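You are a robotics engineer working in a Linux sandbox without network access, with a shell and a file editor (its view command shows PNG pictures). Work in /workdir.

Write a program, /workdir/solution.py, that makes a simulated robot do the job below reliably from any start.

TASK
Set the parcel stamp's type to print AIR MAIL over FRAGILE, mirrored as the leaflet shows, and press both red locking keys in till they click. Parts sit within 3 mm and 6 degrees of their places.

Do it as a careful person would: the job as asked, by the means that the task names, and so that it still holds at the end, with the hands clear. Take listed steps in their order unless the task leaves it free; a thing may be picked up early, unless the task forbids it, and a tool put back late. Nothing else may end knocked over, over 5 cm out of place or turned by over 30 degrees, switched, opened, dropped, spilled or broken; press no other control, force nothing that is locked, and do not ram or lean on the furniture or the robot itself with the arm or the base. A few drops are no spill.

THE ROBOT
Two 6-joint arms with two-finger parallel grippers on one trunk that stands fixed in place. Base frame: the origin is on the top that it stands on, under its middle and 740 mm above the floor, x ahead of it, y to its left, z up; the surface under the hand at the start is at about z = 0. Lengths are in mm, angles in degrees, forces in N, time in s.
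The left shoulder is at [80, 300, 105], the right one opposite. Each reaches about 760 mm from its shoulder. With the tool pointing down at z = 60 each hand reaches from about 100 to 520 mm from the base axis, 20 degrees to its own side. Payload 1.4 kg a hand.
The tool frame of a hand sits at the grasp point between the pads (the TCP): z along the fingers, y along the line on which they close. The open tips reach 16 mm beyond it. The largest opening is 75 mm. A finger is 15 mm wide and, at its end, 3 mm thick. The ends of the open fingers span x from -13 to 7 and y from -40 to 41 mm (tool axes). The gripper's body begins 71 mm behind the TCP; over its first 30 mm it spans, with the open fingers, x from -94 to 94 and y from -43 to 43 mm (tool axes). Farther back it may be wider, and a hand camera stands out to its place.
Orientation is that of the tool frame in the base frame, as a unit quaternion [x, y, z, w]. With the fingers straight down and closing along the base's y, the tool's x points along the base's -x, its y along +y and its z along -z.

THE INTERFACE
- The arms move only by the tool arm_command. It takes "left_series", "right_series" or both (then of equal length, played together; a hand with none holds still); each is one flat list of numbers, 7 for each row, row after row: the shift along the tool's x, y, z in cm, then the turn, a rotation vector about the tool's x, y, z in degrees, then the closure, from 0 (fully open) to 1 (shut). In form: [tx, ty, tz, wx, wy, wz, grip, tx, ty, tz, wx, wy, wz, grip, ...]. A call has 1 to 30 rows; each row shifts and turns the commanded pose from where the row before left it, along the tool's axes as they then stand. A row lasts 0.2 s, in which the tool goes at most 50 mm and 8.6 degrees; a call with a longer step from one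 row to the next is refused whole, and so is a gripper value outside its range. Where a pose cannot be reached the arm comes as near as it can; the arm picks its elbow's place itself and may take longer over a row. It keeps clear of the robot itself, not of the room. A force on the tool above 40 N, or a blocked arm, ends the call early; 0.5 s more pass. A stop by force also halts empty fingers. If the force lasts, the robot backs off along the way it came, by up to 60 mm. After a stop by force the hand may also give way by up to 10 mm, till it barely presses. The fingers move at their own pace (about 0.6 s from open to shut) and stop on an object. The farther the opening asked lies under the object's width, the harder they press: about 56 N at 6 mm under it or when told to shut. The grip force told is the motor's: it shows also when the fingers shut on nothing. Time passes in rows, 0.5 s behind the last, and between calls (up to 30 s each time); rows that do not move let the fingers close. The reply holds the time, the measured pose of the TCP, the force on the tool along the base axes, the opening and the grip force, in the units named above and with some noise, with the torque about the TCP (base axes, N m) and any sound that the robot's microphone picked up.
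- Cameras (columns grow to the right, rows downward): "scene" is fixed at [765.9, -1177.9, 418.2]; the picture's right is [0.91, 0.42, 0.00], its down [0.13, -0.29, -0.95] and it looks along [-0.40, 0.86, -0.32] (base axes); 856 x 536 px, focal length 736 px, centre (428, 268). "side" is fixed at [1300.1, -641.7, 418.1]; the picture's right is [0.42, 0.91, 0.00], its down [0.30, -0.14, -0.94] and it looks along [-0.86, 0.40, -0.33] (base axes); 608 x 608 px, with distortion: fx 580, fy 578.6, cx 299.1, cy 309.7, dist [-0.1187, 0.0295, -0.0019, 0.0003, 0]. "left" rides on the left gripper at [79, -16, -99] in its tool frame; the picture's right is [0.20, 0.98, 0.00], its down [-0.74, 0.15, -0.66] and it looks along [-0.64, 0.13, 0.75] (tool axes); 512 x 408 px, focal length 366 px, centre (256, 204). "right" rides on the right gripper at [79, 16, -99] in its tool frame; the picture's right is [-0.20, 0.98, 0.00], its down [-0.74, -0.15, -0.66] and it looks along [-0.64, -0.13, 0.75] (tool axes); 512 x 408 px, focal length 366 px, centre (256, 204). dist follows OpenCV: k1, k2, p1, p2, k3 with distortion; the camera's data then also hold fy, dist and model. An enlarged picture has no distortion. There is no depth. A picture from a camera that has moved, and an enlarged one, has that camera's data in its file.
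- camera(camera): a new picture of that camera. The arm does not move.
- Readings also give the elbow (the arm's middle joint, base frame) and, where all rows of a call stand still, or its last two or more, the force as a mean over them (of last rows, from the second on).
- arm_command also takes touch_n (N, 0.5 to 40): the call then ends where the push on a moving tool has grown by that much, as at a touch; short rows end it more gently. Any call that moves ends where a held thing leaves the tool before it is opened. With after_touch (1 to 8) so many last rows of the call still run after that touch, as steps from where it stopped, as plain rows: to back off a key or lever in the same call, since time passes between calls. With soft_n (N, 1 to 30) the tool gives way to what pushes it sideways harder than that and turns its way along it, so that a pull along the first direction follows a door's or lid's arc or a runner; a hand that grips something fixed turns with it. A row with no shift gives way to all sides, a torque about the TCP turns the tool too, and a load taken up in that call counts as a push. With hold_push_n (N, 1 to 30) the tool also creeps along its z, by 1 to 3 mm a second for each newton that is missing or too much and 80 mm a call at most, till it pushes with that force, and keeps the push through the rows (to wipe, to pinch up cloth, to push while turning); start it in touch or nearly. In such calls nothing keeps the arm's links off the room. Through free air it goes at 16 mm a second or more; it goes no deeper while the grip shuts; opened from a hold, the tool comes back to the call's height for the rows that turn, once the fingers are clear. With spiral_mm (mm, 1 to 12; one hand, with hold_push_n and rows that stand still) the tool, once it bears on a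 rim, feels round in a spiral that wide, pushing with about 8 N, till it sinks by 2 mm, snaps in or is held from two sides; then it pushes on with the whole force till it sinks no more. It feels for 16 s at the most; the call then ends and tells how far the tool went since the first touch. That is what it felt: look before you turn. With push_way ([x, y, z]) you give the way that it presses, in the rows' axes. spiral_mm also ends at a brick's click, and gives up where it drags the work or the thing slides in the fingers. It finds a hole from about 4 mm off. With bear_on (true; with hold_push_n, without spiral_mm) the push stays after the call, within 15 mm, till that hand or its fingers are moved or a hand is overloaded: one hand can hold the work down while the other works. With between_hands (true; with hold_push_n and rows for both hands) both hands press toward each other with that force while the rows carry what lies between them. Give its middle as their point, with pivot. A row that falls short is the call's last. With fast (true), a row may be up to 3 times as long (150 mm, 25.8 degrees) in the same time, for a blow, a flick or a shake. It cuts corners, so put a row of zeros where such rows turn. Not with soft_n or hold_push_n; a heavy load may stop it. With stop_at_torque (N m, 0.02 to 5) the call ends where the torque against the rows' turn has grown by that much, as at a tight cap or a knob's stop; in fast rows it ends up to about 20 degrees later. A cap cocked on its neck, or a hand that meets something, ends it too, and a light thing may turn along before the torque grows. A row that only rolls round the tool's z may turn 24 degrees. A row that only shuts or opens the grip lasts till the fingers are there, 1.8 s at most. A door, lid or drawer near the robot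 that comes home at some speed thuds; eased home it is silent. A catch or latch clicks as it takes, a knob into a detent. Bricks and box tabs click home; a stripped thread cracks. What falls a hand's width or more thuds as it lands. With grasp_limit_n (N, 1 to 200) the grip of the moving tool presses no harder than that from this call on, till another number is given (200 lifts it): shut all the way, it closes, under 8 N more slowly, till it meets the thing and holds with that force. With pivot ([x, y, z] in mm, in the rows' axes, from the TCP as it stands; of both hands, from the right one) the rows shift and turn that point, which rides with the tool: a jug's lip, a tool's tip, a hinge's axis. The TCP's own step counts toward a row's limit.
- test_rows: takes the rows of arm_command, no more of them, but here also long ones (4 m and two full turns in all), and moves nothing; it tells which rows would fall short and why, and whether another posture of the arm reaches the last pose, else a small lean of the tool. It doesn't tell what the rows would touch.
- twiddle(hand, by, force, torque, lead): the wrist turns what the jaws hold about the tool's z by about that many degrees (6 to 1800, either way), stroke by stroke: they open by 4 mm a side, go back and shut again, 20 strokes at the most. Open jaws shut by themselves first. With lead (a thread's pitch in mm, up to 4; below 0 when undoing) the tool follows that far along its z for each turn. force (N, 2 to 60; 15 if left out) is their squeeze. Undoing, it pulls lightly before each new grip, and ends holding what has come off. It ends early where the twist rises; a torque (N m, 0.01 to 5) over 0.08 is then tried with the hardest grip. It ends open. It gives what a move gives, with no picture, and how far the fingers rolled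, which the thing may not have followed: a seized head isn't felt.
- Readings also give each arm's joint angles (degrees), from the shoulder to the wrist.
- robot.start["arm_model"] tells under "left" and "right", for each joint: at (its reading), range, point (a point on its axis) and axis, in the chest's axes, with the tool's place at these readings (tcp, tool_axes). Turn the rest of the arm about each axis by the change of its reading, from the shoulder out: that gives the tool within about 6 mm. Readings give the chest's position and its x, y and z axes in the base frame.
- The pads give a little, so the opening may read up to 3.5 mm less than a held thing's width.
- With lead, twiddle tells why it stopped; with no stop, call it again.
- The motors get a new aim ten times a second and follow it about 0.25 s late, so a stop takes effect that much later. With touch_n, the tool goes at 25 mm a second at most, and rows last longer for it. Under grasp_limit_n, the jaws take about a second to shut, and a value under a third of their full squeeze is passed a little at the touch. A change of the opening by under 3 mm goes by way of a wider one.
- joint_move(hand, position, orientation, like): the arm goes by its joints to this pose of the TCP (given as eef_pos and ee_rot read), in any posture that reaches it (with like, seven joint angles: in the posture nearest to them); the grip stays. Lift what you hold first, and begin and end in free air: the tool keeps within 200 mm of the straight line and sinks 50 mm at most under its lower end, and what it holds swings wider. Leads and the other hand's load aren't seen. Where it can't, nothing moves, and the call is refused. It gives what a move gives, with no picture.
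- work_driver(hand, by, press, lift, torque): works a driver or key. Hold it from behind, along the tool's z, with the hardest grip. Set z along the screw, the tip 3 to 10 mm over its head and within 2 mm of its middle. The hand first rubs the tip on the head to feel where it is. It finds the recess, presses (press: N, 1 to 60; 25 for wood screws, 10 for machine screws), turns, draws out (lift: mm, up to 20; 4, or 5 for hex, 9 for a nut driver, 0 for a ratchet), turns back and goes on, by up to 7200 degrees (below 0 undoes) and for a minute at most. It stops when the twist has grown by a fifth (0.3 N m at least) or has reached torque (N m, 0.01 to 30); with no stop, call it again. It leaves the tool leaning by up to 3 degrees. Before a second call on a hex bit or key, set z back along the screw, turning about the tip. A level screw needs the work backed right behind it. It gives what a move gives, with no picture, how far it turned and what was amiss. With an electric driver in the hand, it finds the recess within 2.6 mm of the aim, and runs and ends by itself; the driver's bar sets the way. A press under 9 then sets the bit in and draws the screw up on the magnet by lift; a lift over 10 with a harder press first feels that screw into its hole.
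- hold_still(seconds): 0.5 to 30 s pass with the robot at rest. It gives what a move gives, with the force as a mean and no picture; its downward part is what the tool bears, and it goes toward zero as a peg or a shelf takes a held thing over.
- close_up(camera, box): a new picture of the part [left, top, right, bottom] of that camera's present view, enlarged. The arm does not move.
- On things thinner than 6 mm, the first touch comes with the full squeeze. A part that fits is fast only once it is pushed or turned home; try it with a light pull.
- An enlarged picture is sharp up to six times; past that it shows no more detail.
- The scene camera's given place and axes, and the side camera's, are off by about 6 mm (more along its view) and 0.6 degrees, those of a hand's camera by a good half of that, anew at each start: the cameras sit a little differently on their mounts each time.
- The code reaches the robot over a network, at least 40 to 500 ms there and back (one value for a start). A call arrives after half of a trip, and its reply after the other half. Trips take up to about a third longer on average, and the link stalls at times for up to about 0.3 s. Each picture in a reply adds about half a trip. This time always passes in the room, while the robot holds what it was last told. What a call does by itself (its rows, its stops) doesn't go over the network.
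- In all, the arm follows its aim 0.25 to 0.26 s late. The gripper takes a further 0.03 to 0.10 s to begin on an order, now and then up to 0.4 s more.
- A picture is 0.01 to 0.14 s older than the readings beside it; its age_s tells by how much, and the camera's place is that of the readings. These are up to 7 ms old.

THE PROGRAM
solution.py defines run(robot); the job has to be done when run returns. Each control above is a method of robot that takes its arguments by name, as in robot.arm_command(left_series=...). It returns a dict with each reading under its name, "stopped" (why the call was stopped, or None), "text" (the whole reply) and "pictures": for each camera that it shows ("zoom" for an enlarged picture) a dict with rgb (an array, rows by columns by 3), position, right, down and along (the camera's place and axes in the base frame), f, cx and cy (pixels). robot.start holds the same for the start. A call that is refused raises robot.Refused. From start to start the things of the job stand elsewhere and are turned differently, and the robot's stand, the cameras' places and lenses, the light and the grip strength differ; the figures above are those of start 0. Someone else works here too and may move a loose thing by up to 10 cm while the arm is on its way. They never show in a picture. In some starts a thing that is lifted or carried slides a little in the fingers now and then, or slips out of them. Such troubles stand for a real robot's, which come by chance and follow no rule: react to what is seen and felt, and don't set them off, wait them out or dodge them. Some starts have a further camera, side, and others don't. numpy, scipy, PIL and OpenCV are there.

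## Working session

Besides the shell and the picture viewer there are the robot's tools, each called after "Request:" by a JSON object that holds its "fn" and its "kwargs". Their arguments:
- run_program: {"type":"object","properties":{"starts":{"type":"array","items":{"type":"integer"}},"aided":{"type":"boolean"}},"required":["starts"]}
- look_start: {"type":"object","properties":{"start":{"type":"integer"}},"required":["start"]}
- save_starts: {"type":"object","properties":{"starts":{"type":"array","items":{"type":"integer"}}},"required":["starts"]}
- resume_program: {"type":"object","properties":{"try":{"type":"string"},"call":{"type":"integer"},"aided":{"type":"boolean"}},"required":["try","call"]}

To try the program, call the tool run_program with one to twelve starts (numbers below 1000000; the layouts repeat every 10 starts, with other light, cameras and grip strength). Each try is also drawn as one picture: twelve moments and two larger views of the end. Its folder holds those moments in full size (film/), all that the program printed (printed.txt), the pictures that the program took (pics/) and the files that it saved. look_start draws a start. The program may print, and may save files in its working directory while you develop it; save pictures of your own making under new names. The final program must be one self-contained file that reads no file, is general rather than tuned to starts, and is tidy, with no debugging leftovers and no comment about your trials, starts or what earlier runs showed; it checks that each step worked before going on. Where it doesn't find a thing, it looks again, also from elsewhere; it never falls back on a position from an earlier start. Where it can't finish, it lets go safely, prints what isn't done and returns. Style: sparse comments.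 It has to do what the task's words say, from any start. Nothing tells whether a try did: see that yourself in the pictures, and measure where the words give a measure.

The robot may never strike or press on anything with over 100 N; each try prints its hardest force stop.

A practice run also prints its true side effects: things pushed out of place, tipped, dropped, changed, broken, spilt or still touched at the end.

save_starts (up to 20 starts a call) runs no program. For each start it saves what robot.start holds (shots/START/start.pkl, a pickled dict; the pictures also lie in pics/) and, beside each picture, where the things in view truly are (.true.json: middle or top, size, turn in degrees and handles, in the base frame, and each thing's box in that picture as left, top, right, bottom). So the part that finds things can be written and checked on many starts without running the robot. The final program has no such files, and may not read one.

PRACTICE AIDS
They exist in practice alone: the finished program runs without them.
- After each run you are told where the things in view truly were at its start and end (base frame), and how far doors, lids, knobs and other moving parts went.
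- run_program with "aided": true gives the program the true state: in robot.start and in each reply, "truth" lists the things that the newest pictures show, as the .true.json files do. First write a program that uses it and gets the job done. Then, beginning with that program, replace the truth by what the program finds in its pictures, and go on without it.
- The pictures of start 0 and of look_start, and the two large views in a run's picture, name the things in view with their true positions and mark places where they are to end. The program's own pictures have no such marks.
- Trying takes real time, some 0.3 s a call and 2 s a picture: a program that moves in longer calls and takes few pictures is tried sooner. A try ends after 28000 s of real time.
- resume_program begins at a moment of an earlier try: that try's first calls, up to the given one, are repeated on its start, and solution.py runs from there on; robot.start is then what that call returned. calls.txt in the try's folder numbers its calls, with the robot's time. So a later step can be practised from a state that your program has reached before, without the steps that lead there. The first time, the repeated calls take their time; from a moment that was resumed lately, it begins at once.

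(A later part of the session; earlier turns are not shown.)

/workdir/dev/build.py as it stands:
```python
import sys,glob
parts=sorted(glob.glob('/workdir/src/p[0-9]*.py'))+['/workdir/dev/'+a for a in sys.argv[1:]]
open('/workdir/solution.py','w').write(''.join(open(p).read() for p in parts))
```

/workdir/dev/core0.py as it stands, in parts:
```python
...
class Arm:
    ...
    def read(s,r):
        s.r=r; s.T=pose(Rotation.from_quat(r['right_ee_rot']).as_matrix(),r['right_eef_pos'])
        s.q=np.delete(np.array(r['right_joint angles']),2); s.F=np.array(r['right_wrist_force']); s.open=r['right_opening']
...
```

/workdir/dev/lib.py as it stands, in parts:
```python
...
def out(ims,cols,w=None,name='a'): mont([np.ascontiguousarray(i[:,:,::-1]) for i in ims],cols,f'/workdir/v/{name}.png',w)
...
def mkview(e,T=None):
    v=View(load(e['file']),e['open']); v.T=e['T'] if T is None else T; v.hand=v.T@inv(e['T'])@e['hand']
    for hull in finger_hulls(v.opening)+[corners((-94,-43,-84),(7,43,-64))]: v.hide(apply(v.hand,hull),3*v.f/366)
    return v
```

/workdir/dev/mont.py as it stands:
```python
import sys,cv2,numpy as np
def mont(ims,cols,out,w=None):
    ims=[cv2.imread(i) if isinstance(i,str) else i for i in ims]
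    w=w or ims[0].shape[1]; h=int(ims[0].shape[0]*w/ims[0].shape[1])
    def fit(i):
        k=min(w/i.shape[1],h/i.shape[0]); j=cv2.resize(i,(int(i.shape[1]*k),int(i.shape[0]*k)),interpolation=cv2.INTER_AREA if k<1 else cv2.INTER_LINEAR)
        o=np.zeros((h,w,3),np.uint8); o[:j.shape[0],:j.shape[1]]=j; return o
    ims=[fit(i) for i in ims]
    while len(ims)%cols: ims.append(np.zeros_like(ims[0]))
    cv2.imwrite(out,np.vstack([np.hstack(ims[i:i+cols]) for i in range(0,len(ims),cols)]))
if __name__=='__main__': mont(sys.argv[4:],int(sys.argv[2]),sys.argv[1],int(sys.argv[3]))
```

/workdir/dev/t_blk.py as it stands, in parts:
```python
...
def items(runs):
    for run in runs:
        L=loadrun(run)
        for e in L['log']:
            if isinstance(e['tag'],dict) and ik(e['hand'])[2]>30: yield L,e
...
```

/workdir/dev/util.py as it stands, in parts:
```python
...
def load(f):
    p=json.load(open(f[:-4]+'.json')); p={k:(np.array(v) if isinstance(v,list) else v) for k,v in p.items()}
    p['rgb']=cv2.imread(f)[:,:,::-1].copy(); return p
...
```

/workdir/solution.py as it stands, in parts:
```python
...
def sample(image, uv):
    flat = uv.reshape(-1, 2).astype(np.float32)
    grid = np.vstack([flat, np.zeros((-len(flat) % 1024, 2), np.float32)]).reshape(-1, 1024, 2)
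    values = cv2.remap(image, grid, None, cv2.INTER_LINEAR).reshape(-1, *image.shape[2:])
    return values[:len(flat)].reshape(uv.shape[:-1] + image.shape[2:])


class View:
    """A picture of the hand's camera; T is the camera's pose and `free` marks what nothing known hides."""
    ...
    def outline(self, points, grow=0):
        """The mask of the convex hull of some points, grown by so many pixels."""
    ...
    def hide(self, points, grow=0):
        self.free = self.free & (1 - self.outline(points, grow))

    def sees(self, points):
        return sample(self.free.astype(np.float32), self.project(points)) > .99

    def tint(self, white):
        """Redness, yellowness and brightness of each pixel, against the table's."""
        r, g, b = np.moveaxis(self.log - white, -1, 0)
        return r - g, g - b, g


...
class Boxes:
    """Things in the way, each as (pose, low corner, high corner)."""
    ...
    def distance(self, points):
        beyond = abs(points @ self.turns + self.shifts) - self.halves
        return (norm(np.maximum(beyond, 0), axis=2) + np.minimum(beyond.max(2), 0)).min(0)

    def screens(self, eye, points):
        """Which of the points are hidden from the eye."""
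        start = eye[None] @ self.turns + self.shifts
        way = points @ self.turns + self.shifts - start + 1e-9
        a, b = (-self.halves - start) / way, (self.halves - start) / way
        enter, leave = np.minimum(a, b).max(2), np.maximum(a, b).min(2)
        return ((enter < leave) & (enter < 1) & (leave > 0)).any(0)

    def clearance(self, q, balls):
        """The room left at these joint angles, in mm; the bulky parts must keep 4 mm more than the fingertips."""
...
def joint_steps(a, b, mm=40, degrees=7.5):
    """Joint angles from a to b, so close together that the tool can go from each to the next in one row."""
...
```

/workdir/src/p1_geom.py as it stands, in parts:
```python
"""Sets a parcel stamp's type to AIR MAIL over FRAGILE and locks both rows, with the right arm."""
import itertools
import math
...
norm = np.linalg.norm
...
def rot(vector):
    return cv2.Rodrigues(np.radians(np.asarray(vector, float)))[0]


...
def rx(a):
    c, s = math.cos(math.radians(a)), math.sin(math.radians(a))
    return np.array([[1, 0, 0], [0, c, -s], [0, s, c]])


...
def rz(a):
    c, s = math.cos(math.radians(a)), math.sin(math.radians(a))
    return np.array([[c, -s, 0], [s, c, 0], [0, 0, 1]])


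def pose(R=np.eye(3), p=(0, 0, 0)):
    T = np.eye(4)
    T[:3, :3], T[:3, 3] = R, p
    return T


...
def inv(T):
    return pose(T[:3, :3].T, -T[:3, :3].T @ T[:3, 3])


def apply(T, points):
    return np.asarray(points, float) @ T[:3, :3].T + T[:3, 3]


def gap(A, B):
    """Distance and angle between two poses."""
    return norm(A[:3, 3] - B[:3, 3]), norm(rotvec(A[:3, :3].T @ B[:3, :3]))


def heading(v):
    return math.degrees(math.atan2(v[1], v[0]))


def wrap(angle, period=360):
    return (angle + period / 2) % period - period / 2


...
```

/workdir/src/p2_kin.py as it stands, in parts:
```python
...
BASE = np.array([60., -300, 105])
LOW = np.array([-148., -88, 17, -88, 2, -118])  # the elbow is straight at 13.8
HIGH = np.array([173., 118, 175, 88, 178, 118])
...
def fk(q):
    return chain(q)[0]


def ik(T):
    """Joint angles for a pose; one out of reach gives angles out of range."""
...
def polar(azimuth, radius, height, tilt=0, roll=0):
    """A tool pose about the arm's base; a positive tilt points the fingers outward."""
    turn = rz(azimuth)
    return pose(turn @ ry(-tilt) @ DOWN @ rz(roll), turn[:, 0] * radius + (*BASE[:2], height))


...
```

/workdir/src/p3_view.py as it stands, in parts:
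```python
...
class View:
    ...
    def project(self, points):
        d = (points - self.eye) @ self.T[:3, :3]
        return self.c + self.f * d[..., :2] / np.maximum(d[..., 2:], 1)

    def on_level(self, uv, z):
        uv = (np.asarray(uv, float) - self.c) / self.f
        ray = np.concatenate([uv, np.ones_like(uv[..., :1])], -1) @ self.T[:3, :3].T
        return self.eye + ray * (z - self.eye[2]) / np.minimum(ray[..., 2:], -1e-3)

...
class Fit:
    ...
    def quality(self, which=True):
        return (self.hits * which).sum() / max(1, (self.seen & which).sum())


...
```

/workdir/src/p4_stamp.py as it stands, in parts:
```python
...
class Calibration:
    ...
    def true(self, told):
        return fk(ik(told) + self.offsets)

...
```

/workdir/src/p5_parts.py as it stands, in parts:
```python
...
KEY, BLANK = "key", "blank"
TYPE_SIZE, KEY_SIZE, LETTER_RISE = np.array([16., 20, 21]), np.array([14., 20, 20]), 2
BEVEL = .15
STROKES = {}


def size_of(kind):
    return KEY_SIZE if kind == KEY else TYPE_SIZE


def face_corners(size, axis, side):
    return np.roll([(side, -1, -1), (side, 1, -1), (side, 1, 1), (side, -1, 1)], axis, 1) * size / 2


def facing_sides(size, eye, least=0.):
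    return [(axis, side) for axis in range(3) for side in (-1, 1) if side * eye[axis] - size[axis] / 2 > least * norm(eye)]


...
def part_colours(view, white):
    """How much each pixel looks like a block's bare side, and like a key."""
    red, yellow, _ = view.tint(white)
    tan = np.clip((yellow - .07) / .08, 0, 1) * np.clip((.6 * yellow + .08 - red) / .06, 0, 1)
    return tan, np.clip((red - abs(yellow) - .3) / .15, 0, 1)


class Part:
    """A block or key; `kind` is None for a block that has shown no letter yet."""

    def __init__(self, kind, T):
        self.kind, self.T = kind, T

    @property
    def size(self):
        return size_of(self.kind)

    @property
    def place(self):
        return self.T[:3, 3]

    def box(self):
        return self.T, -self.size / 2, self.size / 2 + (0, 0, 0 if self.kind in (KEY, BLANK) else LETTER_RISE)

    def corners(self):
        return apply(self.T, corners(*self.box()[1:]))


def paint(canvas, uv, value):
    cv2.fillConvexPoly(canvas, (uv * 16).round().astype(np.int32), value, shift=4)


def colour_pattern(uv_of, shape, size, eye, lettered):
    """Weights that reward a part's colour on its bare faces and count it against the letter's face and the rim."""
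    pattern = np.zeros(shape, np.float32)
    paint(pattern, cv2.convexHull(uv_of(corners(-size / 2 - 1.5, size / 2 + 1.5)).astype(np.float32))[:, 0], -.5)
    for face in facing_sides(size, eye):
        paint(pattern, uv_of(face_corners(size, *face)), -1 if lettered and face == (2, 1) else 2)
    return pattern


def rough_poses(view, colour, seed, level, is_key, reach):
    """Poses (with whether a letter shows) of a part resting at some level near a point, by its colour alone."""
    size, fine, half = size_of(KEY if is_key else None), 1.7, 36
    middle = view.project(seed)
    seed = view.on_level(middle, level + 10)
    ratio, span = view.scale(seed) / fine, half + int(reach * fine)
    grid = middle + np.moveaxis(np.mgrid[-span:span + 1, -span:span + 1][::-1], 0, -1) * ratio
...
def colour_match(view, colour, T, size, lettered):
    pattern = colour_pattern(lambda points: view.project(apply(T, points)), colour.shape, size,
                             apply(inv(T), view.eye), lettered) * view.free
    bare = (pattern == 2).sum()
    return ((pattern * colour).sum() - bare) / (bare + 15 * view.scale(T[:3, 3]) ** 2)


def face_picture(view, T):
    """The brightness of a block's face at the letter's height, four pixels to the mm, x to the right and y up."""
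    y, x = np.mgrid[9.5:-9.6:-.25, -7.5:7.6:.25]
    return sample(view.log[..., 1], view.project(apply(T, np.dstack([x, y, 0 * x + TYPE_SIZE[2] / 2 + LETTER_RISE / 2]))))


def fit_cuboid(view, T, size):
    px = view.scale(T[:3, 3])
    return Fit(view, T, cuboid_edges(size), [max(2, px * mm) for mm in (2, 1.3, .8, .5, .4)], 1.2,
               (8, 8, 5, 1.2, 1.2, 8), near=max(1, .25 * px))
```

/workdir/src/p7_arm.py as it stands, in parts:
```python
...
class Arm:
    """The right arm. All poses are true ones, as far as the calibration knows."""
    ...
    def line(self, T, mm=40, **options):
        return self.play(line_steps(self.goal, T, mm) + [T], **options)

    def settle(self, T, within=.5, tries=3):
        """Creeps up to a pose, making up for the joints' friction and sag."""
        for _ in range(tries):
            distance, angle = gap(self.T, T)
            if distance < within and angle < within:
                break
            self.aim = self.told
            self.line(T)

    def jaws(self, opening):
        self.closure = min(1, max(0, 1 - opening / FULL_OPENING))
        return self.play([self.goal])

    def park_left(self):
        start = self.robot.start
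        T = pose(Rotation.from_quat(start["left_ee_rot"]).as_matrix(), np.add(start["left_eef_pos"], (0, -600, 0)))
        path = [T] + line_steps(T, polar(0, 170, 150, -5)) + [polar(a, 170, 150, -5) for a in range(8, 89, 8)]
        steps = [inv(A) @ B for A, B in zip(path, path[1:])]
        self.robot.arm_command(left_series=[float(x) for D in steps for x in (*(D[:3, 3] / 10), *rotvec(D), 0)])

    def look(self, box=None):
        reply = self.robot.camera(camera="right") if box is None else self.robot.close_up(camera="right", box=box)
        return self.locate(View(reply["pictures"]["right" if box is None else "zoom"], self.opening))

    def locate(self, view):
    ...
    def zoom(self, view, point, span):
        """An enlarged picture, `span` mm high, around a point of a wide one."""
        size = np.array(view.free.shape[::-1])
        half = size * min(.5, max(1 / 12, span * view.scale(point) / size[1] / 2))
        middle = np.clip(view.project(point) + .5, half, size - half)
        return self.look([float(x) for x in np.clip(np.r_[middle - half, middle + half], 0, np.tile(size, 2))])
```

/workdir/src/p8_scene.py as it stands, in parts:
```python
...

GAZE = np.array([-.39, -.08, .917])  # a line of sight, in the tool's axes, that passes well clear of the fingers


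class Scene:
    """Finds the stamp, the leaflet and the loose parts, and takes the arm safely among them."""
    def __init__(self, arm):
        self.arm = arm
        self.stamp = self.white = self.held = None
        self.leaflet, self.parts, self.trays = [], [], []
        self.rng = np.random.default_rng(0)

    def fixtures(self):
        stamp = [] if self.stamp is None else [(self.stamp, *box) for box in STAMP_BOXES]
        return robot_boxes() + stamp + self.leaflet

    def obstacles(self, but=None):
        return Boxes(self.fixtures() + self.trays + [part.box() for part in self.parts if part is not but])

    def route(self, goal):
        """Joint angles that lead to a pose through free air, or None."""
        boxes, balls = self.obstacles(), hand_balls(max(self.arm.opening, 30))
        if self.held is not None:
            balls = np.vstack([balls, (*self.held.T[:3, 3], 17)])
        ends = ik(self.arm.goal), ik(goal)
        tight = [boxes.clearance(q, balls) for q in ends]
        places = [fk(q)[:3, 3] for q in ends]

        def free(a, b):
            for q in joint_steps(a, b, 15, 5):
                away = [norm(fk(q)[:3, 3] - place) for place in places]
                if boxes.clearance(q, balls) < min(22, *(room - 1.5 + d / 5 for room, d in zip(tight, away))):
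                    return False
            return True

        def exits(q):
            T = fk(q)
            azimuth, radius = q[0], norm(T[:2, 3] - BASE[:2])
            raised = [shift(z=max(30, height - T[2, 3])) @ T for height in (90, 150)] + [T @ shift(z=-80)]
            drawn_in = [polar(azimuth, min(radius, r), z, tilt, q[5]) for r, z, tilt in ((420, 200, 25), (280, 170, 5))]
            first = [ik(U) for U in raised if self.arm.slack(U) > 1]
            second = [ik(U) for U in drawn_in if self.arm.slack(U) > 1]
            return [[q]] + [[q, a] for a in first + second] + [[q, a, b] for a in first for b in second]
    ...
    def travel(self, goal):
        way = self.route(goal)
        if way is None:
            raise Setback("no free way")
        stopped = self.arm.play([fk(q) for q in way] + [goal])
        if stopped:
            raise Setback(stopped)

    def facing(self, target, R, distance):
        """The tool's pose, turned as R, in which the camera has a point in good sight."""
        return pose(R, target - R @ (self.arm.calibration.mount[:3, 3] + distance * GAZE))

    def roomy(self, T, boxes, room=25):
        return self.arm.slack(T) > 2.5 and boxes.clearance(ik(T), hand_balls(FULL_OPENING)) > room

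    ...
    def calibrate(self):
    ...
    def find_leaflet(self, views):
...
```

View /workdir/v/a.png

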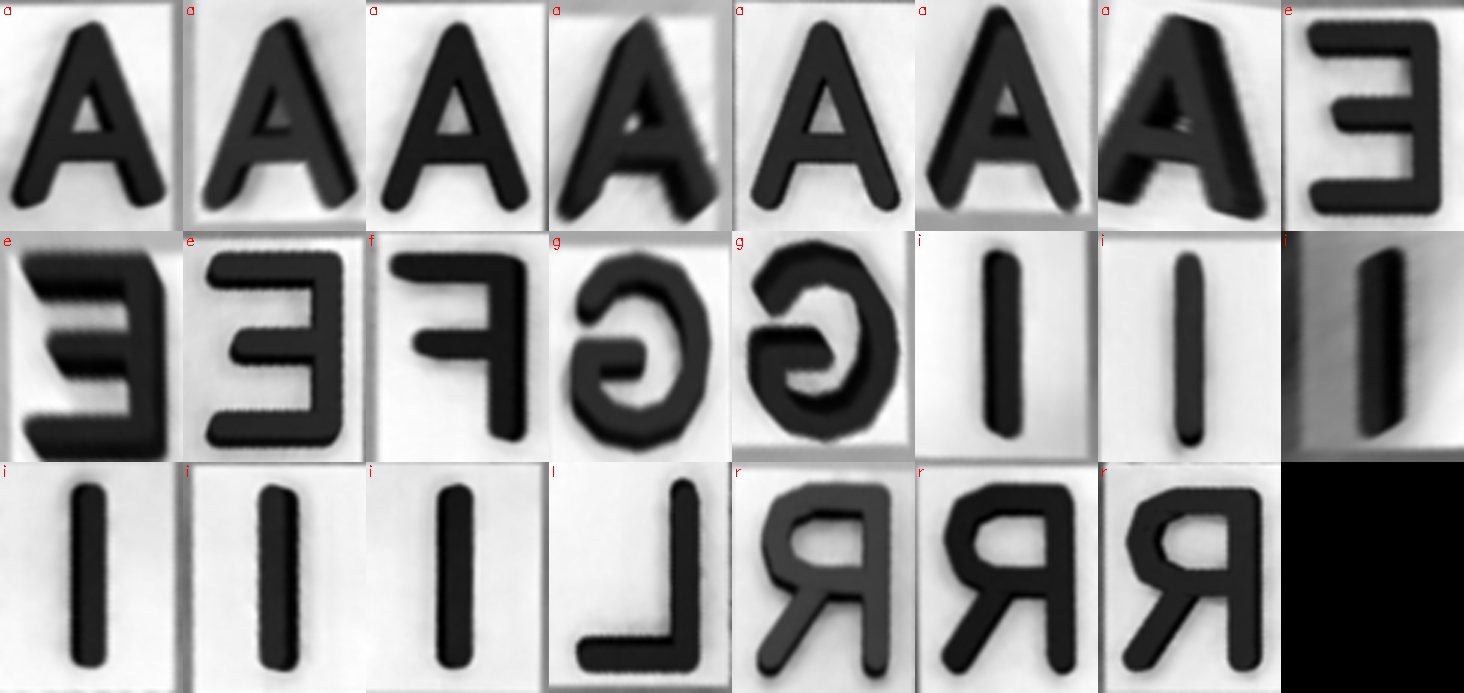

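```bash
cd /workdir/dev; export OMP_NUM_THREADS=1; python3 - <<'E'
p='/workdir/src/p5_parts.py'; s=open(p).read()
s=s.replace('''STROKES = {}
''','''SPINE, BOWL = [(1, -1), (1, 1)], [(1, 1), (-.2, 1), (-.8, .78), (-1, .45), (-.8, .13), (-.2, -.05), (1, -.05)]
STROKES = {  # mirrored, as on the type; T, Y and P are spares
    "A": [[(-1.04, -1), (0, 1), (1.04, -1)], [(-.7, -.38), (.7, -.38)]],
    "E": [[(-1, 1), (1, 1), (1, -1), (-1, -1)], [(1, 0), (-.55, 0)]],
    "F": [SPINE + [(-1, 1)], [(1, 0), (-.55, 0)]],
    "G": [[(-.9, .52), (-.55, .87), (0, 1), (.55, .87), (.93, .45), (1.04, 0), (.93, -.45), (.55, -.87), (0, -1),
           (-.55, -.87), (-.95, -.5), (-.95, -.12), (-.1, -.12)]],
    "I": [[(0, -1), (0, 1)]],
    "L": [[(-1, -1)] + SPINE],
    "M": [SPINE + [(0, -.2), (-1, 1), (-1, -1)]],
    "P": [SPINE, BOWL],
    "R": [SPINE, BOWL, [(0, -.05), (-1, -1)]],
    "T": [[(0, -1), (0, 1)], [(-1, 1), (1, 1)]],
    "Y": [[(0, -1), (0, 0)], [(-1, 1), (0, 0), (1, 1)]]}
LETTER_HALF, STROKE_WIDTH = np.array([4.5, 6.75]), 2.2
''')
s+='''

def read_letter(view, T):
    """The letter on a block's face, the block's pose with y toward the letter's head, and how sure that is."""
    face = np.exp(face_picture(view, T))
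    eye = apply(inv(T), view.eye) - (0, 0, TYPE_SIZE[2] / 2)
    sweep = np.clip(eye[:2] / max(eye[2], 1), -3, 3) * LETTER_RISE / 2
    readings = []
    for letter, strokes in STROKES.items():
        for way in (1,) if letter == "I" else (1, -1):
            drawn = np.ones((71, 55), np.float32)
            for stroke, along in itertools.product(strokes, np.linspace(-1, 1, 5)):
                uv = (way * np.array(stroke) * LETTER_HALF + along * sweep) * (4, -4) + (27, 35)
                cv2.polylines(drawn, [(uv * 16).round().astype(np.int32)], False, 0, int(4 * STROKE_WIDTH), shift=4)
            match = cv2.matchTemplate(face, cv2.GaussianBlur(drawn, (0, 0), 1.2), cv2.TM_CCOEFF_NORMED).max()
            readings.append((match, letter, way))
    (best, letter, way), (second, _, _) = sorted(readings)[:-3:-1]
    return letter, T @ pose(rz(90 - 90 * way)), best, best - second
'''
open(p,'w').write(s)
E
cat > t_read.py <<'E'
from lib import *
from t_blk import items
for L,e in items(sorted(glob.glob('../runs/012_start2?'))):
    t=e['tag']; v=mkview(e); key='key' in t['name']
    if key: continue
    col=part_colours(v,L['white'])[key]; t0=time.time()
    m=(col>.5).astype(np.uint8); n,lab,st,ce=cv2.connectedComponentsWithStats(m); ce=ce[1:][st[1:,4]>300]; uv=ce[norm(ce-v.project(np.array(t['centre'])),axis=1).argmin()]
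    seed=v.on_level(uv,10); R=[]; size=size_of(None)
    for T,let in rough_poses(v,col,seed,0,key,14):
        f=fit_cuboid(v,T,size); R.append((f.quality()+colour_match(v,col,f.T,size,let),f.quality(),let,f.T))
    R.sort(key=lambda r:-r[0]); sc,q,let,T=R[0]; t1=time.time()
    l,U,b,m=read_letter(v,T); eye=apply(inv(T),v.eye)
    print(t['name'][:9],t['tilt'],f'{sc:.2f}',let,l,f'{b:.2f} {m:.2f}',round(wrap(heading(U[:,0])-t['yaw'])),f'cos {eye[2]/norm(eye):.2f} {t1-t0:.1f} {time.time()-t1:.2f}')
E
python3 t_read.py; python3 - <<'E'
import pickle,glob
for r in sorted(glob.glob('/workdir/runs/011_start1?'))[:1]:
    L=pickle.load(open(r+'/log.pkl','rb')); print(type(L), L[0].keys() if isinstance(L,list) else L.keys())
E
cat util.py | head -40
```

```text
blank typ 0 1.80 False L 0.72 0.32 -180 cos 0.58 1.7 0.12
letter r  0 1.49 True R 0.94 0.14 0 cos 0.84 1.4 0.09
letter i  0 1.65 True I 0.97 0.17 0 cos 0.75 1.4 0.11
letter i  0 1.60 True I 0.98 0.28 179 cos 0.82 1.3 0.12
letter g  0 1.74 True G 0.91 0.20 0 cos 0.64 1.4 0.11
letter i  0 1.71 True I 0.81 0.13 0 cos 0.54 1.4 0.12
letter a  0 1.60 True A 0.95 0.17 0 cos 0.76 1.3 0.12
letter a  0 1.67 True A 0.95 0.15 0 cos 0.67 1.4 0.11
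letter e  0 1.70 True E 0.91 0.20 -1 cos 0.81 1.3 0.16
letter r  0 1.55 True R 0.96 0.17 0 cos 0.90 1.6 0.12
letter l  90 1.56 False F 0.69 0.07 -166 cos 0.71 1.8 0.15
letter m  90 1.70 False F 0.78 0.04 45 cos 0.18 1.7 0.11
blank typ 0 1.62 False L 0.51 0.07 180 cos 0.53 1.7 0.11
letter i  0 1.63 True I 0.96 0.14 -180 cos 0.84 1.7 0.11
letter a  0 1.52 True A 0.98 0.26 0 cos 0.91 1.5 0.18
letter e  0 1.58 True E 0.86 0.25 1 cos 0.51 1.4 0.12
letter g  90 1.57 False F 0.42 0.08 -179 cos 0.93 1.6 0.11
letter a  0 1.54 True A 0.91 0.10 0 cos 0.51 1.5 0.12
letter f  0 1.58 True F 0.91 0.13 1 cos 0.75 1.4 0.12
blank typ 0 1.69 False F 0.52 0.07 1 cos 0.71 1.6 0.12
letter l  0 1.68 True L 0.95 0.36 1 cos 0.85 1.4 0.12
letter g  0 1.69 True G 0.89 0.27 -1 cos 0.59 1.4 0.11
letter r  0 1.60 True R 0.95 0.18 0 cos 0.90 1.3 0.11
letter e  0 1.68 True E 0.92 0.21 1 cos 0.80 1.3 0.13
letter i  0 1.75 True I 0.98 0.18 -179 cos 0.77 1.4 0.11
letter i  0 1.69 True I 0.97 0.15 -179 cos 0.86 1.4 0.11
letter a  0 1.54 True A 0.97 0.28 1 cos 0.93 1.3 0.12
letter a  0 1.61 True A 0.95 0.22 1 cos 0.58 1.4 0.11
letter a  0 1.40 True A 0.86 0.11 7 cos 0.48 1.6 0.12
import json,cv2,numpy as np,glob,pickle
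np.set_printoptions(precision=2,suppress=True,linewidth=160)
def load(f):
    p=json.load(open(f[:-4]+'.json')); p={k:(np.array(v) if isinstance(v,list) else v) for k,v in p.items()}
    p['rgb']=cv2.imread(f)[:,:,::-1].copy(); return p
def ray(p,uv):
    d=p['along']+p['right']*(uv[0]-p['cx'])/p['f']+p['down']*(uv[1]-p['cy'])/p['f']; return d/np.linalg.norm(d)
def tri(obs):
    A=np.zeros((3,3));b=np.zeros(3)
    for p,uv in obs:
        d=ray(p,uv); M=np.eye(3)-np.outer(d,d); A+=M; b+=M@p['position']
    return np.linalg.solve(A,b)
def onz(p,uv,z):
    d=ray(p,uv); return p['position']+d*(z-p['position'][2])/d[2]
def save(f,rgb): cv2.imwrite('/workdir/v/'+f,np.ascontiguousarray(rgb[:,:,::-1]) if rgb.ndim==3 else rgb)
def undist(p):
    if 'dist' not in p: return p
    K=np.array([[p['f'],0,p['cx']-.5],[0,p['fy'],p['cy']-.5],[0,0,1]]); K2=K.copy(); K2[1,1]=p['f']
    q={k:v for k,v in p.items() if k!='dist'}; q['rgb']=cv2.undistort(p['rgb'],K,np.array(p['dist']),None,K2); return q
def dataset(run):
    L=[e for e in pickle.load(open(run+'/log.pkl','rb')) if e[0]=='pic']
    F=[f for f in sorted(glob.glob(run+'/pics/*.png')) if '/000_' not in f]
    assert len(L)==len(F),(len(L),len(F))
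    return [dict(tag=e[1],T=e[3],q=e[4],open=e[5],truth=e[7],file=f,pic=load(f)) for e,f in zip(L,F)]Traceback (most recent call last):
  File "<stdin>", line 3, in <module>
AttributeError: 'tuple' object has no attribute 'keys'
```

```bash
cd /workdir/dev; export OMP_NUM_THREADS=1; cat > t_lay.py <<'E'
from lib import *
ims=[]; ALL={}
for n in range(10):
    D={}
    for e in pickle.load(open(f'../runs/011_start1{n}/log.pkl','rb')):
        if e[0]=='pic' and e[7]:
            for t in e[7]: D[(t['name'],tuple(np.round(np.array(t['centre'])[:2]/8)))]=t
    for f in glob.glob(f'../shots/{n}/pics/*.true.json'):
        J=json.load(open(f)); J=J if isinstance(J,list) else J.get('things',J)
        for t in J:
            if 'centre' in t: D[(t['name'],tuple(np.round(np.array(t['centre'])[:2]/8)))]=t
    T=[]
    for t in D.values():
        if not any(u['name']==t['name'] and norm(np.subtract(u['centre'],t['centre']))<15 for u in T): T.append(t)
    ALL[n]=T
    im=np.full((400,380,3),255,np.uint8); P=lambda p:(int(130-p[1]*.3),int(330-p[0]*.36*.3/.36*1.2))
    for r in (700,): cv2.ellipse(im,P(BASE),(int(r*.3),int(r*.36)),0,180,360,(200,200,200))
    cv2.circle(im,P(BASE),10,(0,0,0)); cv2.circle(im,P((0,0)),15,(0,0,0))
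    for t in T:
        nm=t['name']; c='K' if 'key' in nm else '_' if 'blank' in nm else nm[7].upper()
        cv2.putText(im,c,P(t['centre']),0,.45,(255,0,0) if t['tilt']>45 else (0,140,0) if t['centre'][2]>15 else (0,0,0),1,cv2.LINE_AA)
    cv2.putText(im,f'{n}: {len(T)}',(4,16),0,.5,(0,0,255)); ims.append(im)
    r=[norm(np.array(t['centre'])[:2]-BASE[:2]) for t in T]; az=[heading(np.array(t['centre'])-BASE) for t in T]
    print(n,len(T),np.sort(r).round()[[0,1,-3,-2,-1]],round(min(az)),round(max(az)),[(t['name'][:8],round(t['centre'][2])) for t in T if t['tilt']>45 or t['centre'][2]>15])
pickle.dump(ALL,open('layouts.pkl','wb')); out(ims,5)
E
python3 t_lay.py; for s in 22 25 29; do head -c 700 ../runs/012_start$s/printed.txt; echo; done
```

```text
0 17 [139. 176. 556. 677. 711.] -39 89 [('letter a', 21)]
1 16 [139. 212. 497. 518. 660.] -28 88 []
2 16 [153. 207. 485. 529. 737.] -42 78 []
3 17 [181. 184. 430. 433. 654.] -55 79 []
4 16 [ 98. 145. 498. 700. 726.] -26 78 []
5 16 [197. 201. 554. 656. 687.] -27 70 [('letter m', 8), ('letter l', 8), ('letter g', 10)]
6 16 [121. 206. 523. 572. 638.] -32 85 [('letter i', 8), ('letter r', 21)]
7 16 [161. 161. 475. 558. 641.] -29 96 [('letter e', 10), ('locking ', 10)]
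8 16 [175. 200. 460. 486. 533.] -86 81 [('letter f', 10)]
9 16 [139. 214. 379. 445. 561.] -50 82 [('locking ', 19)]
17 [14, array([3.6, 6. , 2.6, 2.3, 5.6, 4.4, 8.7, 1.6, 5.1, 4.6, 5.2, 5.4, 3.4,
       5.4]), array([[149.67567568, 178.43243243],
       [351.03030303, 142.66666667]])] [-0.08 -1.24 -3.99  0.35 -1.44 -0.05  0.09 -0.65  0.01 -0.16 -0.26  0.01
  3.18 -1.69 -5.65] [ 403.  -253.7   76. ] -45.339407692850074 21.295881409
[ 597. -145.    0.] -45.839407692850074 0.7131791
26.758258126

17 [14, array([5.8, 2.5, 3.4, 3.6, 4. , 3.3, 2.2, 2.1, 2.6, 6. , 7.4, 3.8, 2.2,
       2.1]), array([[153.58536585, 180.26829268],
       [356.89189189, 145.40540541]])] [ 0.43 -0.59  1.34 -1.15  0.04 -0.07  0.02 -0.67 -0.45  0.28  0.06  0.12
  0.6  -2.57 -3.72] [ 382.2 -247.    76. ] -44.94738577091157 20.955127339
[518. -18.   0.] -49.44738577091157 0.71792954
26.365332937999998

23 [14, array([5.5, 3.2, 6.9, 4.1, 5.9, 3. , 4.1, 4.7, 4.9, 5.4, 2.8, 5.6, 4.2,
       4.1]), array([[162.26086957, 167.2826087 ],
       [381.06818182, 129.45454545]])] [-0.89 -0.19 -4.92  0.25  0.58  0.04  0.01 -0.52 -0.37  0.81  0.1  -0.44
 -4.86  3.52  5.87] [ 266.3 -197.8   76. ] -89.62416641283755 26.333896461000002
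[ 515. -138.    0.] -83.62416641283757 0.67730665
31.918495642000003
```

View /workdir/v/a.png

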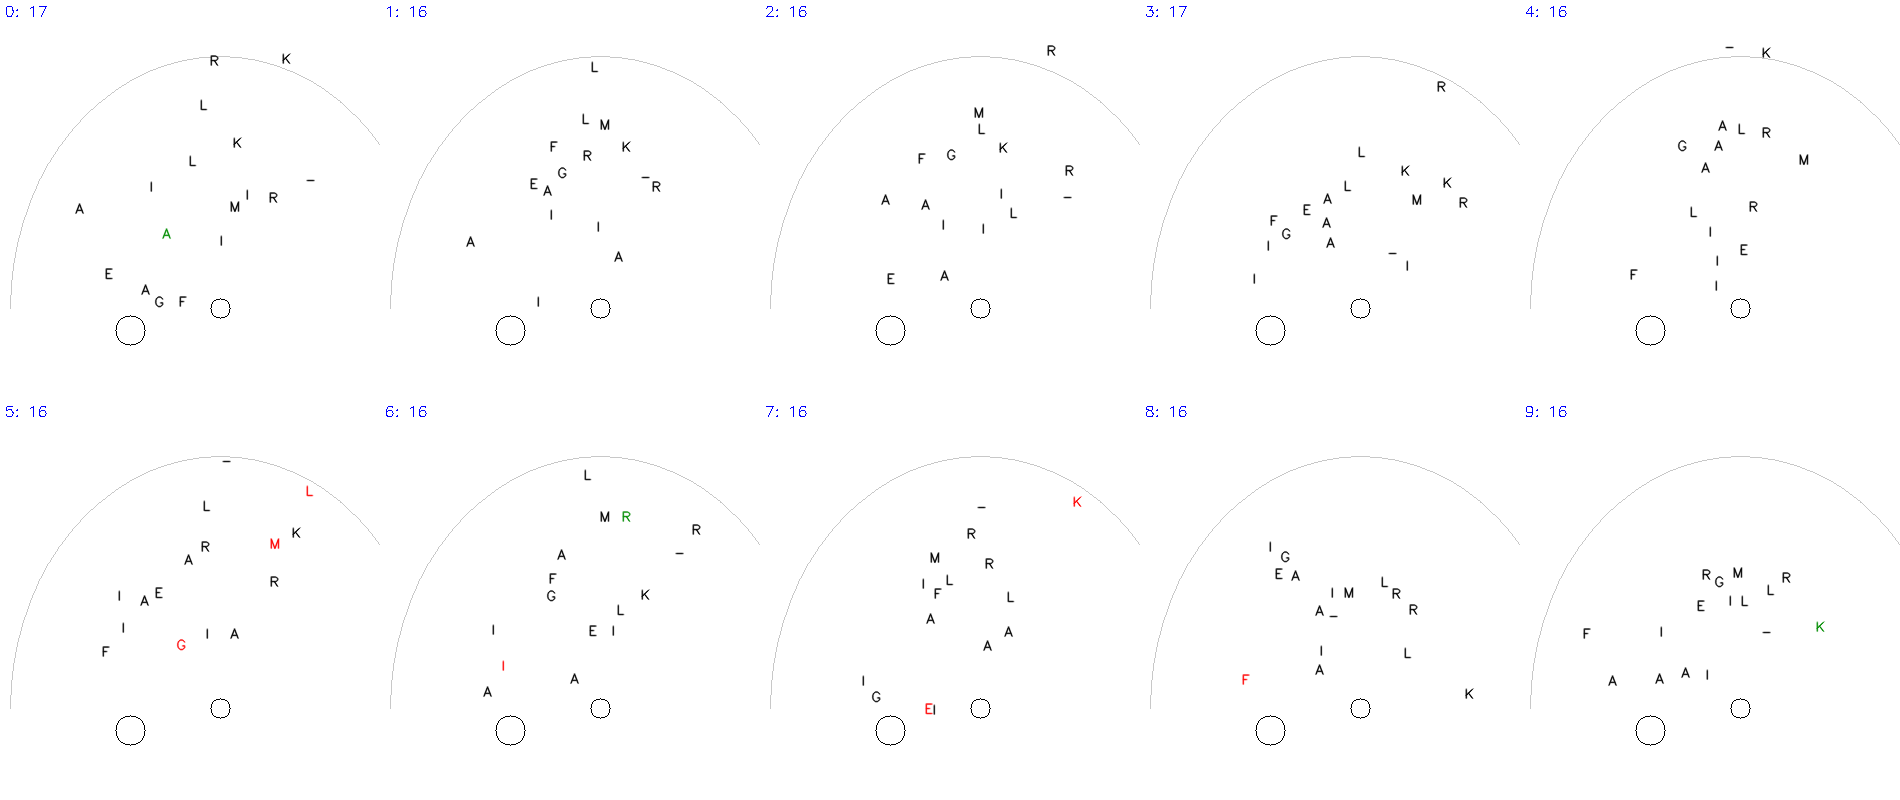

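```bash
cd /workdir/dev; python3 - <<'E'
p='/workdir/src/p5_parts.py'; s=open(p).read()
a=s.index('class Part:'); b=s.index('def paint(')
s=s[:a]+'''class Part:
    """A block or key. `kind` is None for a block that has shown no letter; `bare` holds the faces seen without one."""

    def __init__(self, kind, T):
        self.kind, self.T, self.bare = kind, T, set()
        self.setbacks = 0

    @property
    def size(self):
        return size_of(self.kind)

    @property
    def place(self):
        return self.T[:3, 3]

    @property
    def bottom(self):
        return self.place[2] - abs(self.T[2, :3]) @ self.size / 2

    def at(self, T):
        return Part(self.kind, T)

    def box(self):
        return self.T, -self.size / 2, self.size / 2 + (0, 0, 0 if self.kind in (KEY, BLANK) else LETTER_RISE)

    def corners(self):
        return apply(self.T, corners(*self.box()[1:]))

    def frames(self):
        """The poses in which the part is just the same."""
        rolls = {KEY: (0, 90, 180, 270), BLANK: (0, 180)}.get(self.kind, (0,))
        turns = (0, 180) if self.kind in (KEY, BLANK, "I") else (0,)
        return [self.T @ pose(rx(roll) @ rz(turn)) for roll in rolls for turn in turns]

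    def unseen_faces(self):
        return [face for face in itertools.product((1, 2), (-1, 1)) if face not in self.bare]

    def adopt(self, reading):
        """Takes over a new reading, and keeps what is known of hidden faces if it lies as before."""
        turn = (reading.T[:3, :3].T @ self.T[:3, :3]).round()
        same = abs(turn[0, 0]) == 1 and norm(turn @ turn.T - np.eye(3)) < .1
        shown = {(int(abs(turn[axis]).argmax()), int(side * turn[axis].sum())) for axis, side in reading.bare}
        if reading.kind is None and same and (self.kind in (None, BLANK) or (2, 1) not in shown):
            self.T, self.bare = reading.T @ pose(turn), self.bare | shown
        else:
            self.kind, self.T, self.bare = reading.kind, reading.T, reading.bare


'''+s[b:]
a=s.index('def read_letter(')
s=s[:a]+'''def read_letter(view, T):
    """The letter on a block's face and the block's pose with y toward the letter's head; None if unclear."""
    face = np.exp(face_picture(view, T))
    eye = apply(inv(T), view.eye) - (0, 0, TYPE_SIZE[2] / 2)
    sweep = np.clip(eye[:2] / max(eye[2], 1), -3, 3) * LETTER_RISE / 2
    readings = []
    for letter, strokes in STROKES.items():
        for way in (1,) if letter == "I" else (1, -1):
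            drawn = np.ones((71, 55), np.float32)
            for stroke, along in itertools.product(strokes, np.linspace(-1, 1, 5)):
                uv = (way * np.array(stroke) * LETTER_HALF + along * sweep) * (4, -4) + (27, 35)
                cv2.polylines(drawn, [(uv * 16).round().astype(np.int32)], False, 0, int(4 * STROKE_WIDTH), shift=4)
            match = cv2.matchTemplate(face, cv2.GaussianBlur(drawn, (0, 0), 1.2), cv2.TM_CCOEFF_NORMED).max()
            readings.append((match, letter, way))
    (best, letter, way), (second, _, _) = sorted(readings)[:-3:-1]
    ink, ground = np.percentile(face[8:-8, 8:-8], (8, 92))
    in_sight = view.sees(apply(T, face_corners(TYPE_SIZE * (.7, .8, 1), 2, 1))).all() and eye[2] > .35 * norm(eye)
    if in_sight and best > .78 and best - second > .05 and ink < .6 * ground:
        return letter, T @ pose(rz(90 - 90 * way))
    return None


def read_part(view, white, seed, level, is_key, reach=12):
    """The part that best explains a close-up near a point, or None."""
    colour, size = part_colours(view, white)[is_key], size_of(KEY if is_key else None)
    best, found = 1.05, None
    for T, lettered in rough_poses(view, colour, seed, level, is_key, reach):
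        fit = fit_cuboid(view, T, size)
        letter = read_letter(view, fit.T) if lettered else None
        score = fit.quality() + colour_match(view, colour, fit.T, size, lettered) + (.25 if letter else -.1 * lettered)
        if score > best and fit.seen.mean() > .6:
            best, found = score, Part(*letter or (KEY if is_key else None, fit.T))
            for face in facing_sides(size, apply(inv(found.T), view.eye), .25):
                points = apply(found.T, face_corners(size - 4 * (1 - np.eye(3)[face[0]]), *face))
                points = np.vstack([points, (points + points.mean(0)) / 2, points.mean(0)])
                if (sample(colour * view.free, view.project(points)) > .5).mean() > .8:
                    found.bare.add(face)
            found.score = score
    return found
'''
open(p,'w').write(s)

p='/workdir/src/p2_kin.py'; s=open(p).read()
s=s.replace("LOW = np.array([-148., -88, 17, -88, 2, -118])  # the elbow is straight at 13.8","LOW = np.array([-148., -88, 30, -88, 2, -118])  # the elbow is straight at 13.8, and unsteady near that")
open(p,'w').write(s)

p='/workdir/src/p7_arm.py'; s=open(p).read()
a=s.index('    def settle('); b=s.index('    def jaws(')
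s=s[:a]+'''    def nudge(self, T, **options):
        """Moves by what is missing to a pose, which makes up for the joints' friction and sag."""
        return self.line(T @ inv(self.T) @ self.goal, **options)

    def settle(self, T, within=.5, tries=3):
        for _ in range(tries):
            if max(gap(self.T, T)) < within or self.nudge(T):
                break

    def wait(self, seconds):
        self.note(self.robot.hold_still(seconds=seconds))

    def steady(self):
        """Waits while the arm may still swing; a stretched one does so for long."""
        if ik(self.T)[2] < 55:
            self.wait(2)

'''+s[b:]
open(p,'w').write(s)

p='/workdir/src/p8_scene.py'; s=open(p).read()
s=s.replace('''clear of the fingers
''','''clear of the fingers
TRAY_TOP, CELL = 9, 12
''')
s=s.replace('''        self.rng = np.random.default_rng(0)
''','''        self.rng = np.random.default_rng(0)
        self.cells = np.dstack([*np.mgrid[-240:800:CELL, -790:790:CELL], np.zeros((87, 132))]) + (*BASE[:2], 0)
        self.green = np.zeros(self.cells.shape[:2])
        self.spots = self.cells[::2, ::2].reshape(-1, 3) + (0, 0, 12)
        self.spots = self.spots[norm(self.spots - BASE, axis=1) < 790]
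        self.unseen = np.ones(len(self.spots), bool)
''')
s=s.replace('''        tight = [boxes.clearance(q, balls) for q in ends]
        places = [fk(q)[:3, 3] for q in ends]

        def free(a, b):
            for q in joint_steps(a, b, 15, 5):
                away = [norm(fk(q)[:3, 3] - place) for place in places]
                if boxes.clearance(q, balls) < min(22, *(room - 1.5 + d / 5 for room, d in zip(tight, away))):
                    return False
            return True
''','''
        def room(q):
            return np.array([boxes.clearance(q, balls), (apply(fk(q), balls[:, :3])[:, 2] - balls[:, 3]).min() - 20])

        tight = [(room(q) - 1.5, fk(q)[:3, 3]) for q in ends]

        def free(a, b):
            for q in joint_steps(a, b, 15, 5):
                if (room(q) < np.min([least + norm(fk(q)[:3, 3] - end) / 5 for least, end in tight], 0).clip(max=22)).any():
                    return False
            return True
''')
s+='''
    def in_sight(self, view, points, boxes):
        """Which points a view shows near enough, from a fair angle, and unhidden."""
        ray = points - view.eye
        slope = -ray[:, 2] / norm(ray, axis=1)
        good = (norm(ray, axis=1) < 560) & (slope > .45) & (slope < .94) & (ray @ view.T[:3, 2] > 50)
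        for offset in ((14, 0, 0), (-14, 0, 0), (0, 14, 0), (0, -14, 0)):
            if good.any():
                good[good] = view.sees(points[good] + view.T[:3, :3] @ offset)
        good[good] = ~boxes.screens(view.eye, points[good])
        return good

    def note_trays(self, view, boxes):
        red, _, bright = view.tint(self.white)
        points = self.cells.reshape(-1, 3) + (0, 0, TRAY_TOP - 2)
        seen = self.in_sight(view, points, boxes)
        green = sample(((red < -.06) & (bright < -.25)).astype(np.float32), view.project(points[seen]))
        self.green.reshape(-1)[seen] += 2 * green - .7
        mask = cv2.morphologyEx((self.green > 0).astype(np.uint8), cv2.MORPH_CLOSE, np.ones((3, 3)))
        count, labels = cv2.connectedComponents(mask)
        self.trays = []
        for cells in (self.cells[labels == i] for i in range(1, count)):
            (x, y), size, turn = cv2.minAreaRect(cells[:, :2].astype(np.float32))
            if len(cells) > 12 and max(size) < 420:
                half = np.array(size) / 2 + CELL / 3
                self.trays.append((pose(rz(turn), (x, y, 0)), (*-half, 0), (*half, TRAY_TOP - 1)))

    def level_at(self, point):
        return TRAY_TOP if self.trays and Boxes(self.trays).distance(np.array([(*point[:2], 4)]))[0] < -3.9 else 0

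    def close_up(self, view, point, but=None):
        """An enlarged picture of a point, with what is known to stand before it masked."""
        near = self.arm.zoom(view, point, 75)
        around = point + corners((-8, -8, -5), (8, 8, 8))
        for T, lo, hi in self.obstacles(but).boxes:
            if norm(T[:3, 3] - point) > 15 and hi[2] > TRAY_TOP - 1 or T is self.stamp:
                if Boxes([(T, lo, hi)]).screens(near.eye, around).any():
                    near.hide(apply(T, corners(lo, hi)))
        return near

    def record(self, reading):
        """Enters a reading as the part known at that place, or as a new one."""
        alike = [part for part in self.parts if (part.kind == KEY) == (reading.kind == KEY)
                 and norm(part.place - reading.place) < (15 if part.kind != reading.kind or not part.kind else 18)]
        if not alike:
            self.parts.append(reading)
            return reading
        part = min(alike, key=lambda part: norm(part.place - reading.place))
        part.adopt(reading)
        return part

    def observe(self, view):
        """Brings the trays and the loose parts up to date with a wide picture."""
        boxes = Boxes(self.fixtures())
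        self.note_trays(view, boxes)
        self.unseen &= ~self.in_sight(view, self.spots, boxes)
        for is_key, colour in enumerate(part_colours(view, self.white)):
            fresh = (colour > .5).astype(np.uint8) & view.free
            for part in [part for part in self.parts if (part.kind == KEY) == is_key]:
                scale = view.scale(part.place)
                if (fresh & view.outline(part.corners(), 7 * scale)).sum() < 8 * scale ** 2:
                    if self.in_sight(view, part.place[None], self.obstacles(part))[0]:
                        self.lose(part)
            tried = []
            for _ in range(14):
                for part in self.parts:
                    fresh &= 1 - view.outline(part.corners(), 6 * view.scale(part.place))
                seeds = [seed for seed in self.seeds(view, fresh, boxes) if all(norm(seed - t) > 8 for t in tried)]
                if not seeds:
                    break
                tried.append(seeds[0])
                reading = read_part(self.close_up(view, seeds[0]), self.white, seeds[0], self.level_at(seeds[0]), is_key, 16)
                if reading:
                    self.record(reading)

    def seeds(self, view, mask, boxes):
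        """Where patches of a part's colour and size lie, nearest first."""
        _, _, stats, middles = cv2.connectedComponentsWithStats(cv2.morphologyEx(mask, cv2.MORPH_OPEN, np.ones((2, 2))))
        found = []
        for (_, _, width, height, area), middle in zip(stats[1:], middles[1:]):
            seed = view.on_level(middle, self.level_at(view.on_level(middle, 16)) + 10)
            scale, inside = view.scale(seed), (middle > 8).all() and (middle < np.array(mask.shape[::-1]) - 8).all()
            if (inside and area > 35 * scale ** 2 and max(width, height) < 85 * scale and norm(seed - view.eye) < 600
                    and norm(seed - BASE) < 830 and not boxes.screens(view.eye, seed[None])[0]):
                found.append(seed)
        return sorted(found, key=lambda seed: norm(seed - view.eye))

    def lose(self, part, reach=135):
        """Forgets a part, and that the table around it has been searched."""
        if part in self.parts:
            self.parts.remove(part)
        self.unseen |= norm((self.spots - part.place)[:, :2], axis=1) < reach

    def viewpoints(self, targets, nearest, farthest, count=160):
        """Safe poses, drawn at random, that have one of the targets in the picture."""
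        boxes, found = self.obstacles(), []
        for _ in range(12 * count):
            target = targets[self.rng.integers(len(targets))]
            R = polar(heading(target - BASE), 0, 0, *self.rng.uniform((-25, -110), (55, 110)))[:3, :3]
            R = rot(np.r_[target[:2] - BASE[:2], 0] / norm(target[:2] - BASE[:2]) * self.rng.uniform(-35, 35)) @ R
            T = self.facing(target, R, self.rng.uniform(nearest, farthest))
            if T[2, 3] > 70 and norm(T[:2, 3] - BASE[:2]) < 560 and ik(T)[2] > 45 and self.roomy(T, boxes):
                found.append(T)
                if len(found) == count:
                    break
        return found

    def visit(self, poses, worth):
        """Goes to the pose whose picture would be worth most, if any is, and takes that picture."""
        here, view = ik(self.arm.goal), copy.copy(self.arm.last_view)
        rated = []
        for T in poses:
            view.T = T @ self.arm.calibration.mount
            rated.append((worth(view) / (1 + abs(ik(T) - here).max() / 300), T))
        for value, T in sorted(rated, key=lambda r: -r[0])[:5]:
            if value > 0 and self.route(T):
                self.arm.closure = 0
                self.travel(T)
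                return self.arm.look()
        return None

    def search(self, least=1):
        """Looks at more of the table; False if no view would add so many spots."""
        boxes = Boxes(self.fixtures())
        spots = self.spots[self.unseen & (boxes.distance(self.spots) > 6)]
        if not len(spots):
            return False
        view = self.visit(self.viewpoints(spots, 220, 480), lambda view: self.in_sight(view, spots, boxes).sum() - least + .5)
        if view is not None:
            self.observe(view)
        return view is not None

    def reread(self, view, part):
        """Measures a part anew; False if it is not there."""
        near = self.close_up(view, part.place, part)
        reading = read_part(near, self.white, part.place, max(0, part.bottom), part.kind == KEY)
        if reading is None or norm(reading.place - part.place) > 25:
            return False
        others = [other for other in self.parts if other is not part and norm(other.place - reading.place) < 10]
        if others:
            return False
        part.adopt(reading)
        return True

    def inspect(self, part):
        """Looks for a block's letter on the faces not seen yet; False if no view shows more."""
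        boxes, faces = self.obstacles(part), part.unseen_faces()
        normals = np.array([side * part.T[:3, axis] for axis, side in faces]).reshape(-1, 3)

        def worth(view):
            way = (view.eye - part.place) / norm(view.eye - part.place)
            clear = way[2] > .35 and not boxes.screens(view.eye, part.place + corners((-7, -7, -4), (7, 7, 8))).any()
            return clear * (normals @ way - .42).clip(0, .25).sum()

        view = self.visit(self.viewpoints([part.place], 190, 400, 300), worth) if (normals[:, 2] > -.5).any() else None
        if view is None:
            return False
        if not self.reread(view, part):
            self.lose(part)
        return True
'''
open(p,'w').write(s)
p='/workdir/src/p1_geom.py'; s=open(p).read(); s=s.replace('import itertools','import copy\nimport itertools'); open(p,'w').write(s)
p='/workdir/src/p7_arm.py'; s=open(p).read()
s=s.replace('''        return self.locate(View(reply["pictures"]["right" if box is None else "zoom"], self.opening))
''','''        view = self.locate(View(reply["pictures"]["right" if box is None else "zoom"], self.opening))
        if box is None and self.opening > 70:
            self.last_view = view
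        return view
''')
open(p,'w').write(s)
E
cat > dbg.py <<'E'


import pickle,time
class Dbg:
    LOG=[]; tag=None; t0=0; truth={}
def note(*a):
    print(f'[{len(Dbg.LOG)} c{Dbg.calls} {time.process_time()-Dbg.t0:.0f}s]',*[np.round(x,2) if isinstance(x,(np.ndarray,float,np.floating)) else x for x in a])
class Spy:
    def __init__(s,robot): s.r=robot; s.start=robot.start; s.Refused=robot.Refused; Dbg.calls=0; Dbg.t0=time.process_time()
    def __getattr__(s,k):
        f=getattr(s.r,k)
        def g(**kw):
            Dbg.calls+=1; r=f(**kw)
            if r.get('truth'): Dbg.truth=r['truth']
            return r
        return g
_look=Arm.look
def _lk(s,box=None):
    v=_look(s,box); Dbg.LOG.append(dict(T=v.T,told=v.told,open=v.opening,tag=Dbg.tag,hand=v.hand,call=Dbg.calls)); return v
Arm.look=_lk
def pdesc(p):
    up=abs(p.T[2,:3]).argmax()
    return f"{p.kind}@{p.place.round().astype(int).tolist()} {'xyz'[up]}{'+' if p.T[2,up]>0 else '-'} yaw{heading(p.T[:,0 if up else 1]):.0f}"
def dump(sc,name='log.pkl'):
    arm=sc.arm
    pickle.dump(dict(log=Dbg.LOG,white=sc.white,stamp=sc.stamp,leaflet=sc.leaflet,x=arm.calibration.x,mount=arm.calibration.mount,trays=sc.trays,green=sc.green,unseen=sc.unseen,parts=[(p.kind,p.T,p.bare) for p in sc.parts]),open(name,'wb'))
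E
cat > e9.py <<'E'
_rp=read_part
def read_part(view,white,seed,level,is_key,reach=12):
    r=_rp(view,white,seed,level,is_key,reach); Dbg.LOG[-1]['tag']=dict(seed=seed,level=level,key=is_key,got=r and (r.kind,r.T,r.score),free=np.packbits(view.free))
    note('read',seed.round(),level,r and (pdesc(r),round(r.score,2),r.bare)); return r
def run(robot):
    robot=Spy(robot); arm=Arm(robot); sc=Scene(arm)
    try:
        arm.park_left(); arm.line(polar(0,300,170,5))
        views=sc.calibrate(); sc.find_leaflet(views); note('cal',arm.calibration.x,sc.stamp[:3,3],heading(sc.stamp[:,0]))
        while sc.search(4): note('search',sc.unseen.sum(),len(sc.parts))
        for p in list(sc.parts):
            for k in range(4):
                if p.kind is None and p in sc.parts: note('inspect',pdesc(p),sc.inspect(p))
        for p in sc.parts: note(pdesc(p),p.bare)
        for T,lo,hi in sc.trays: note('tray',T[:3,3],hi)
    finally: dump(sc)
E
python3 build.py dbg.py e9.py; python3 -c "import ast;ast.parse(open('/workdir/solution.py').read())"
```

```text
(no output)
```

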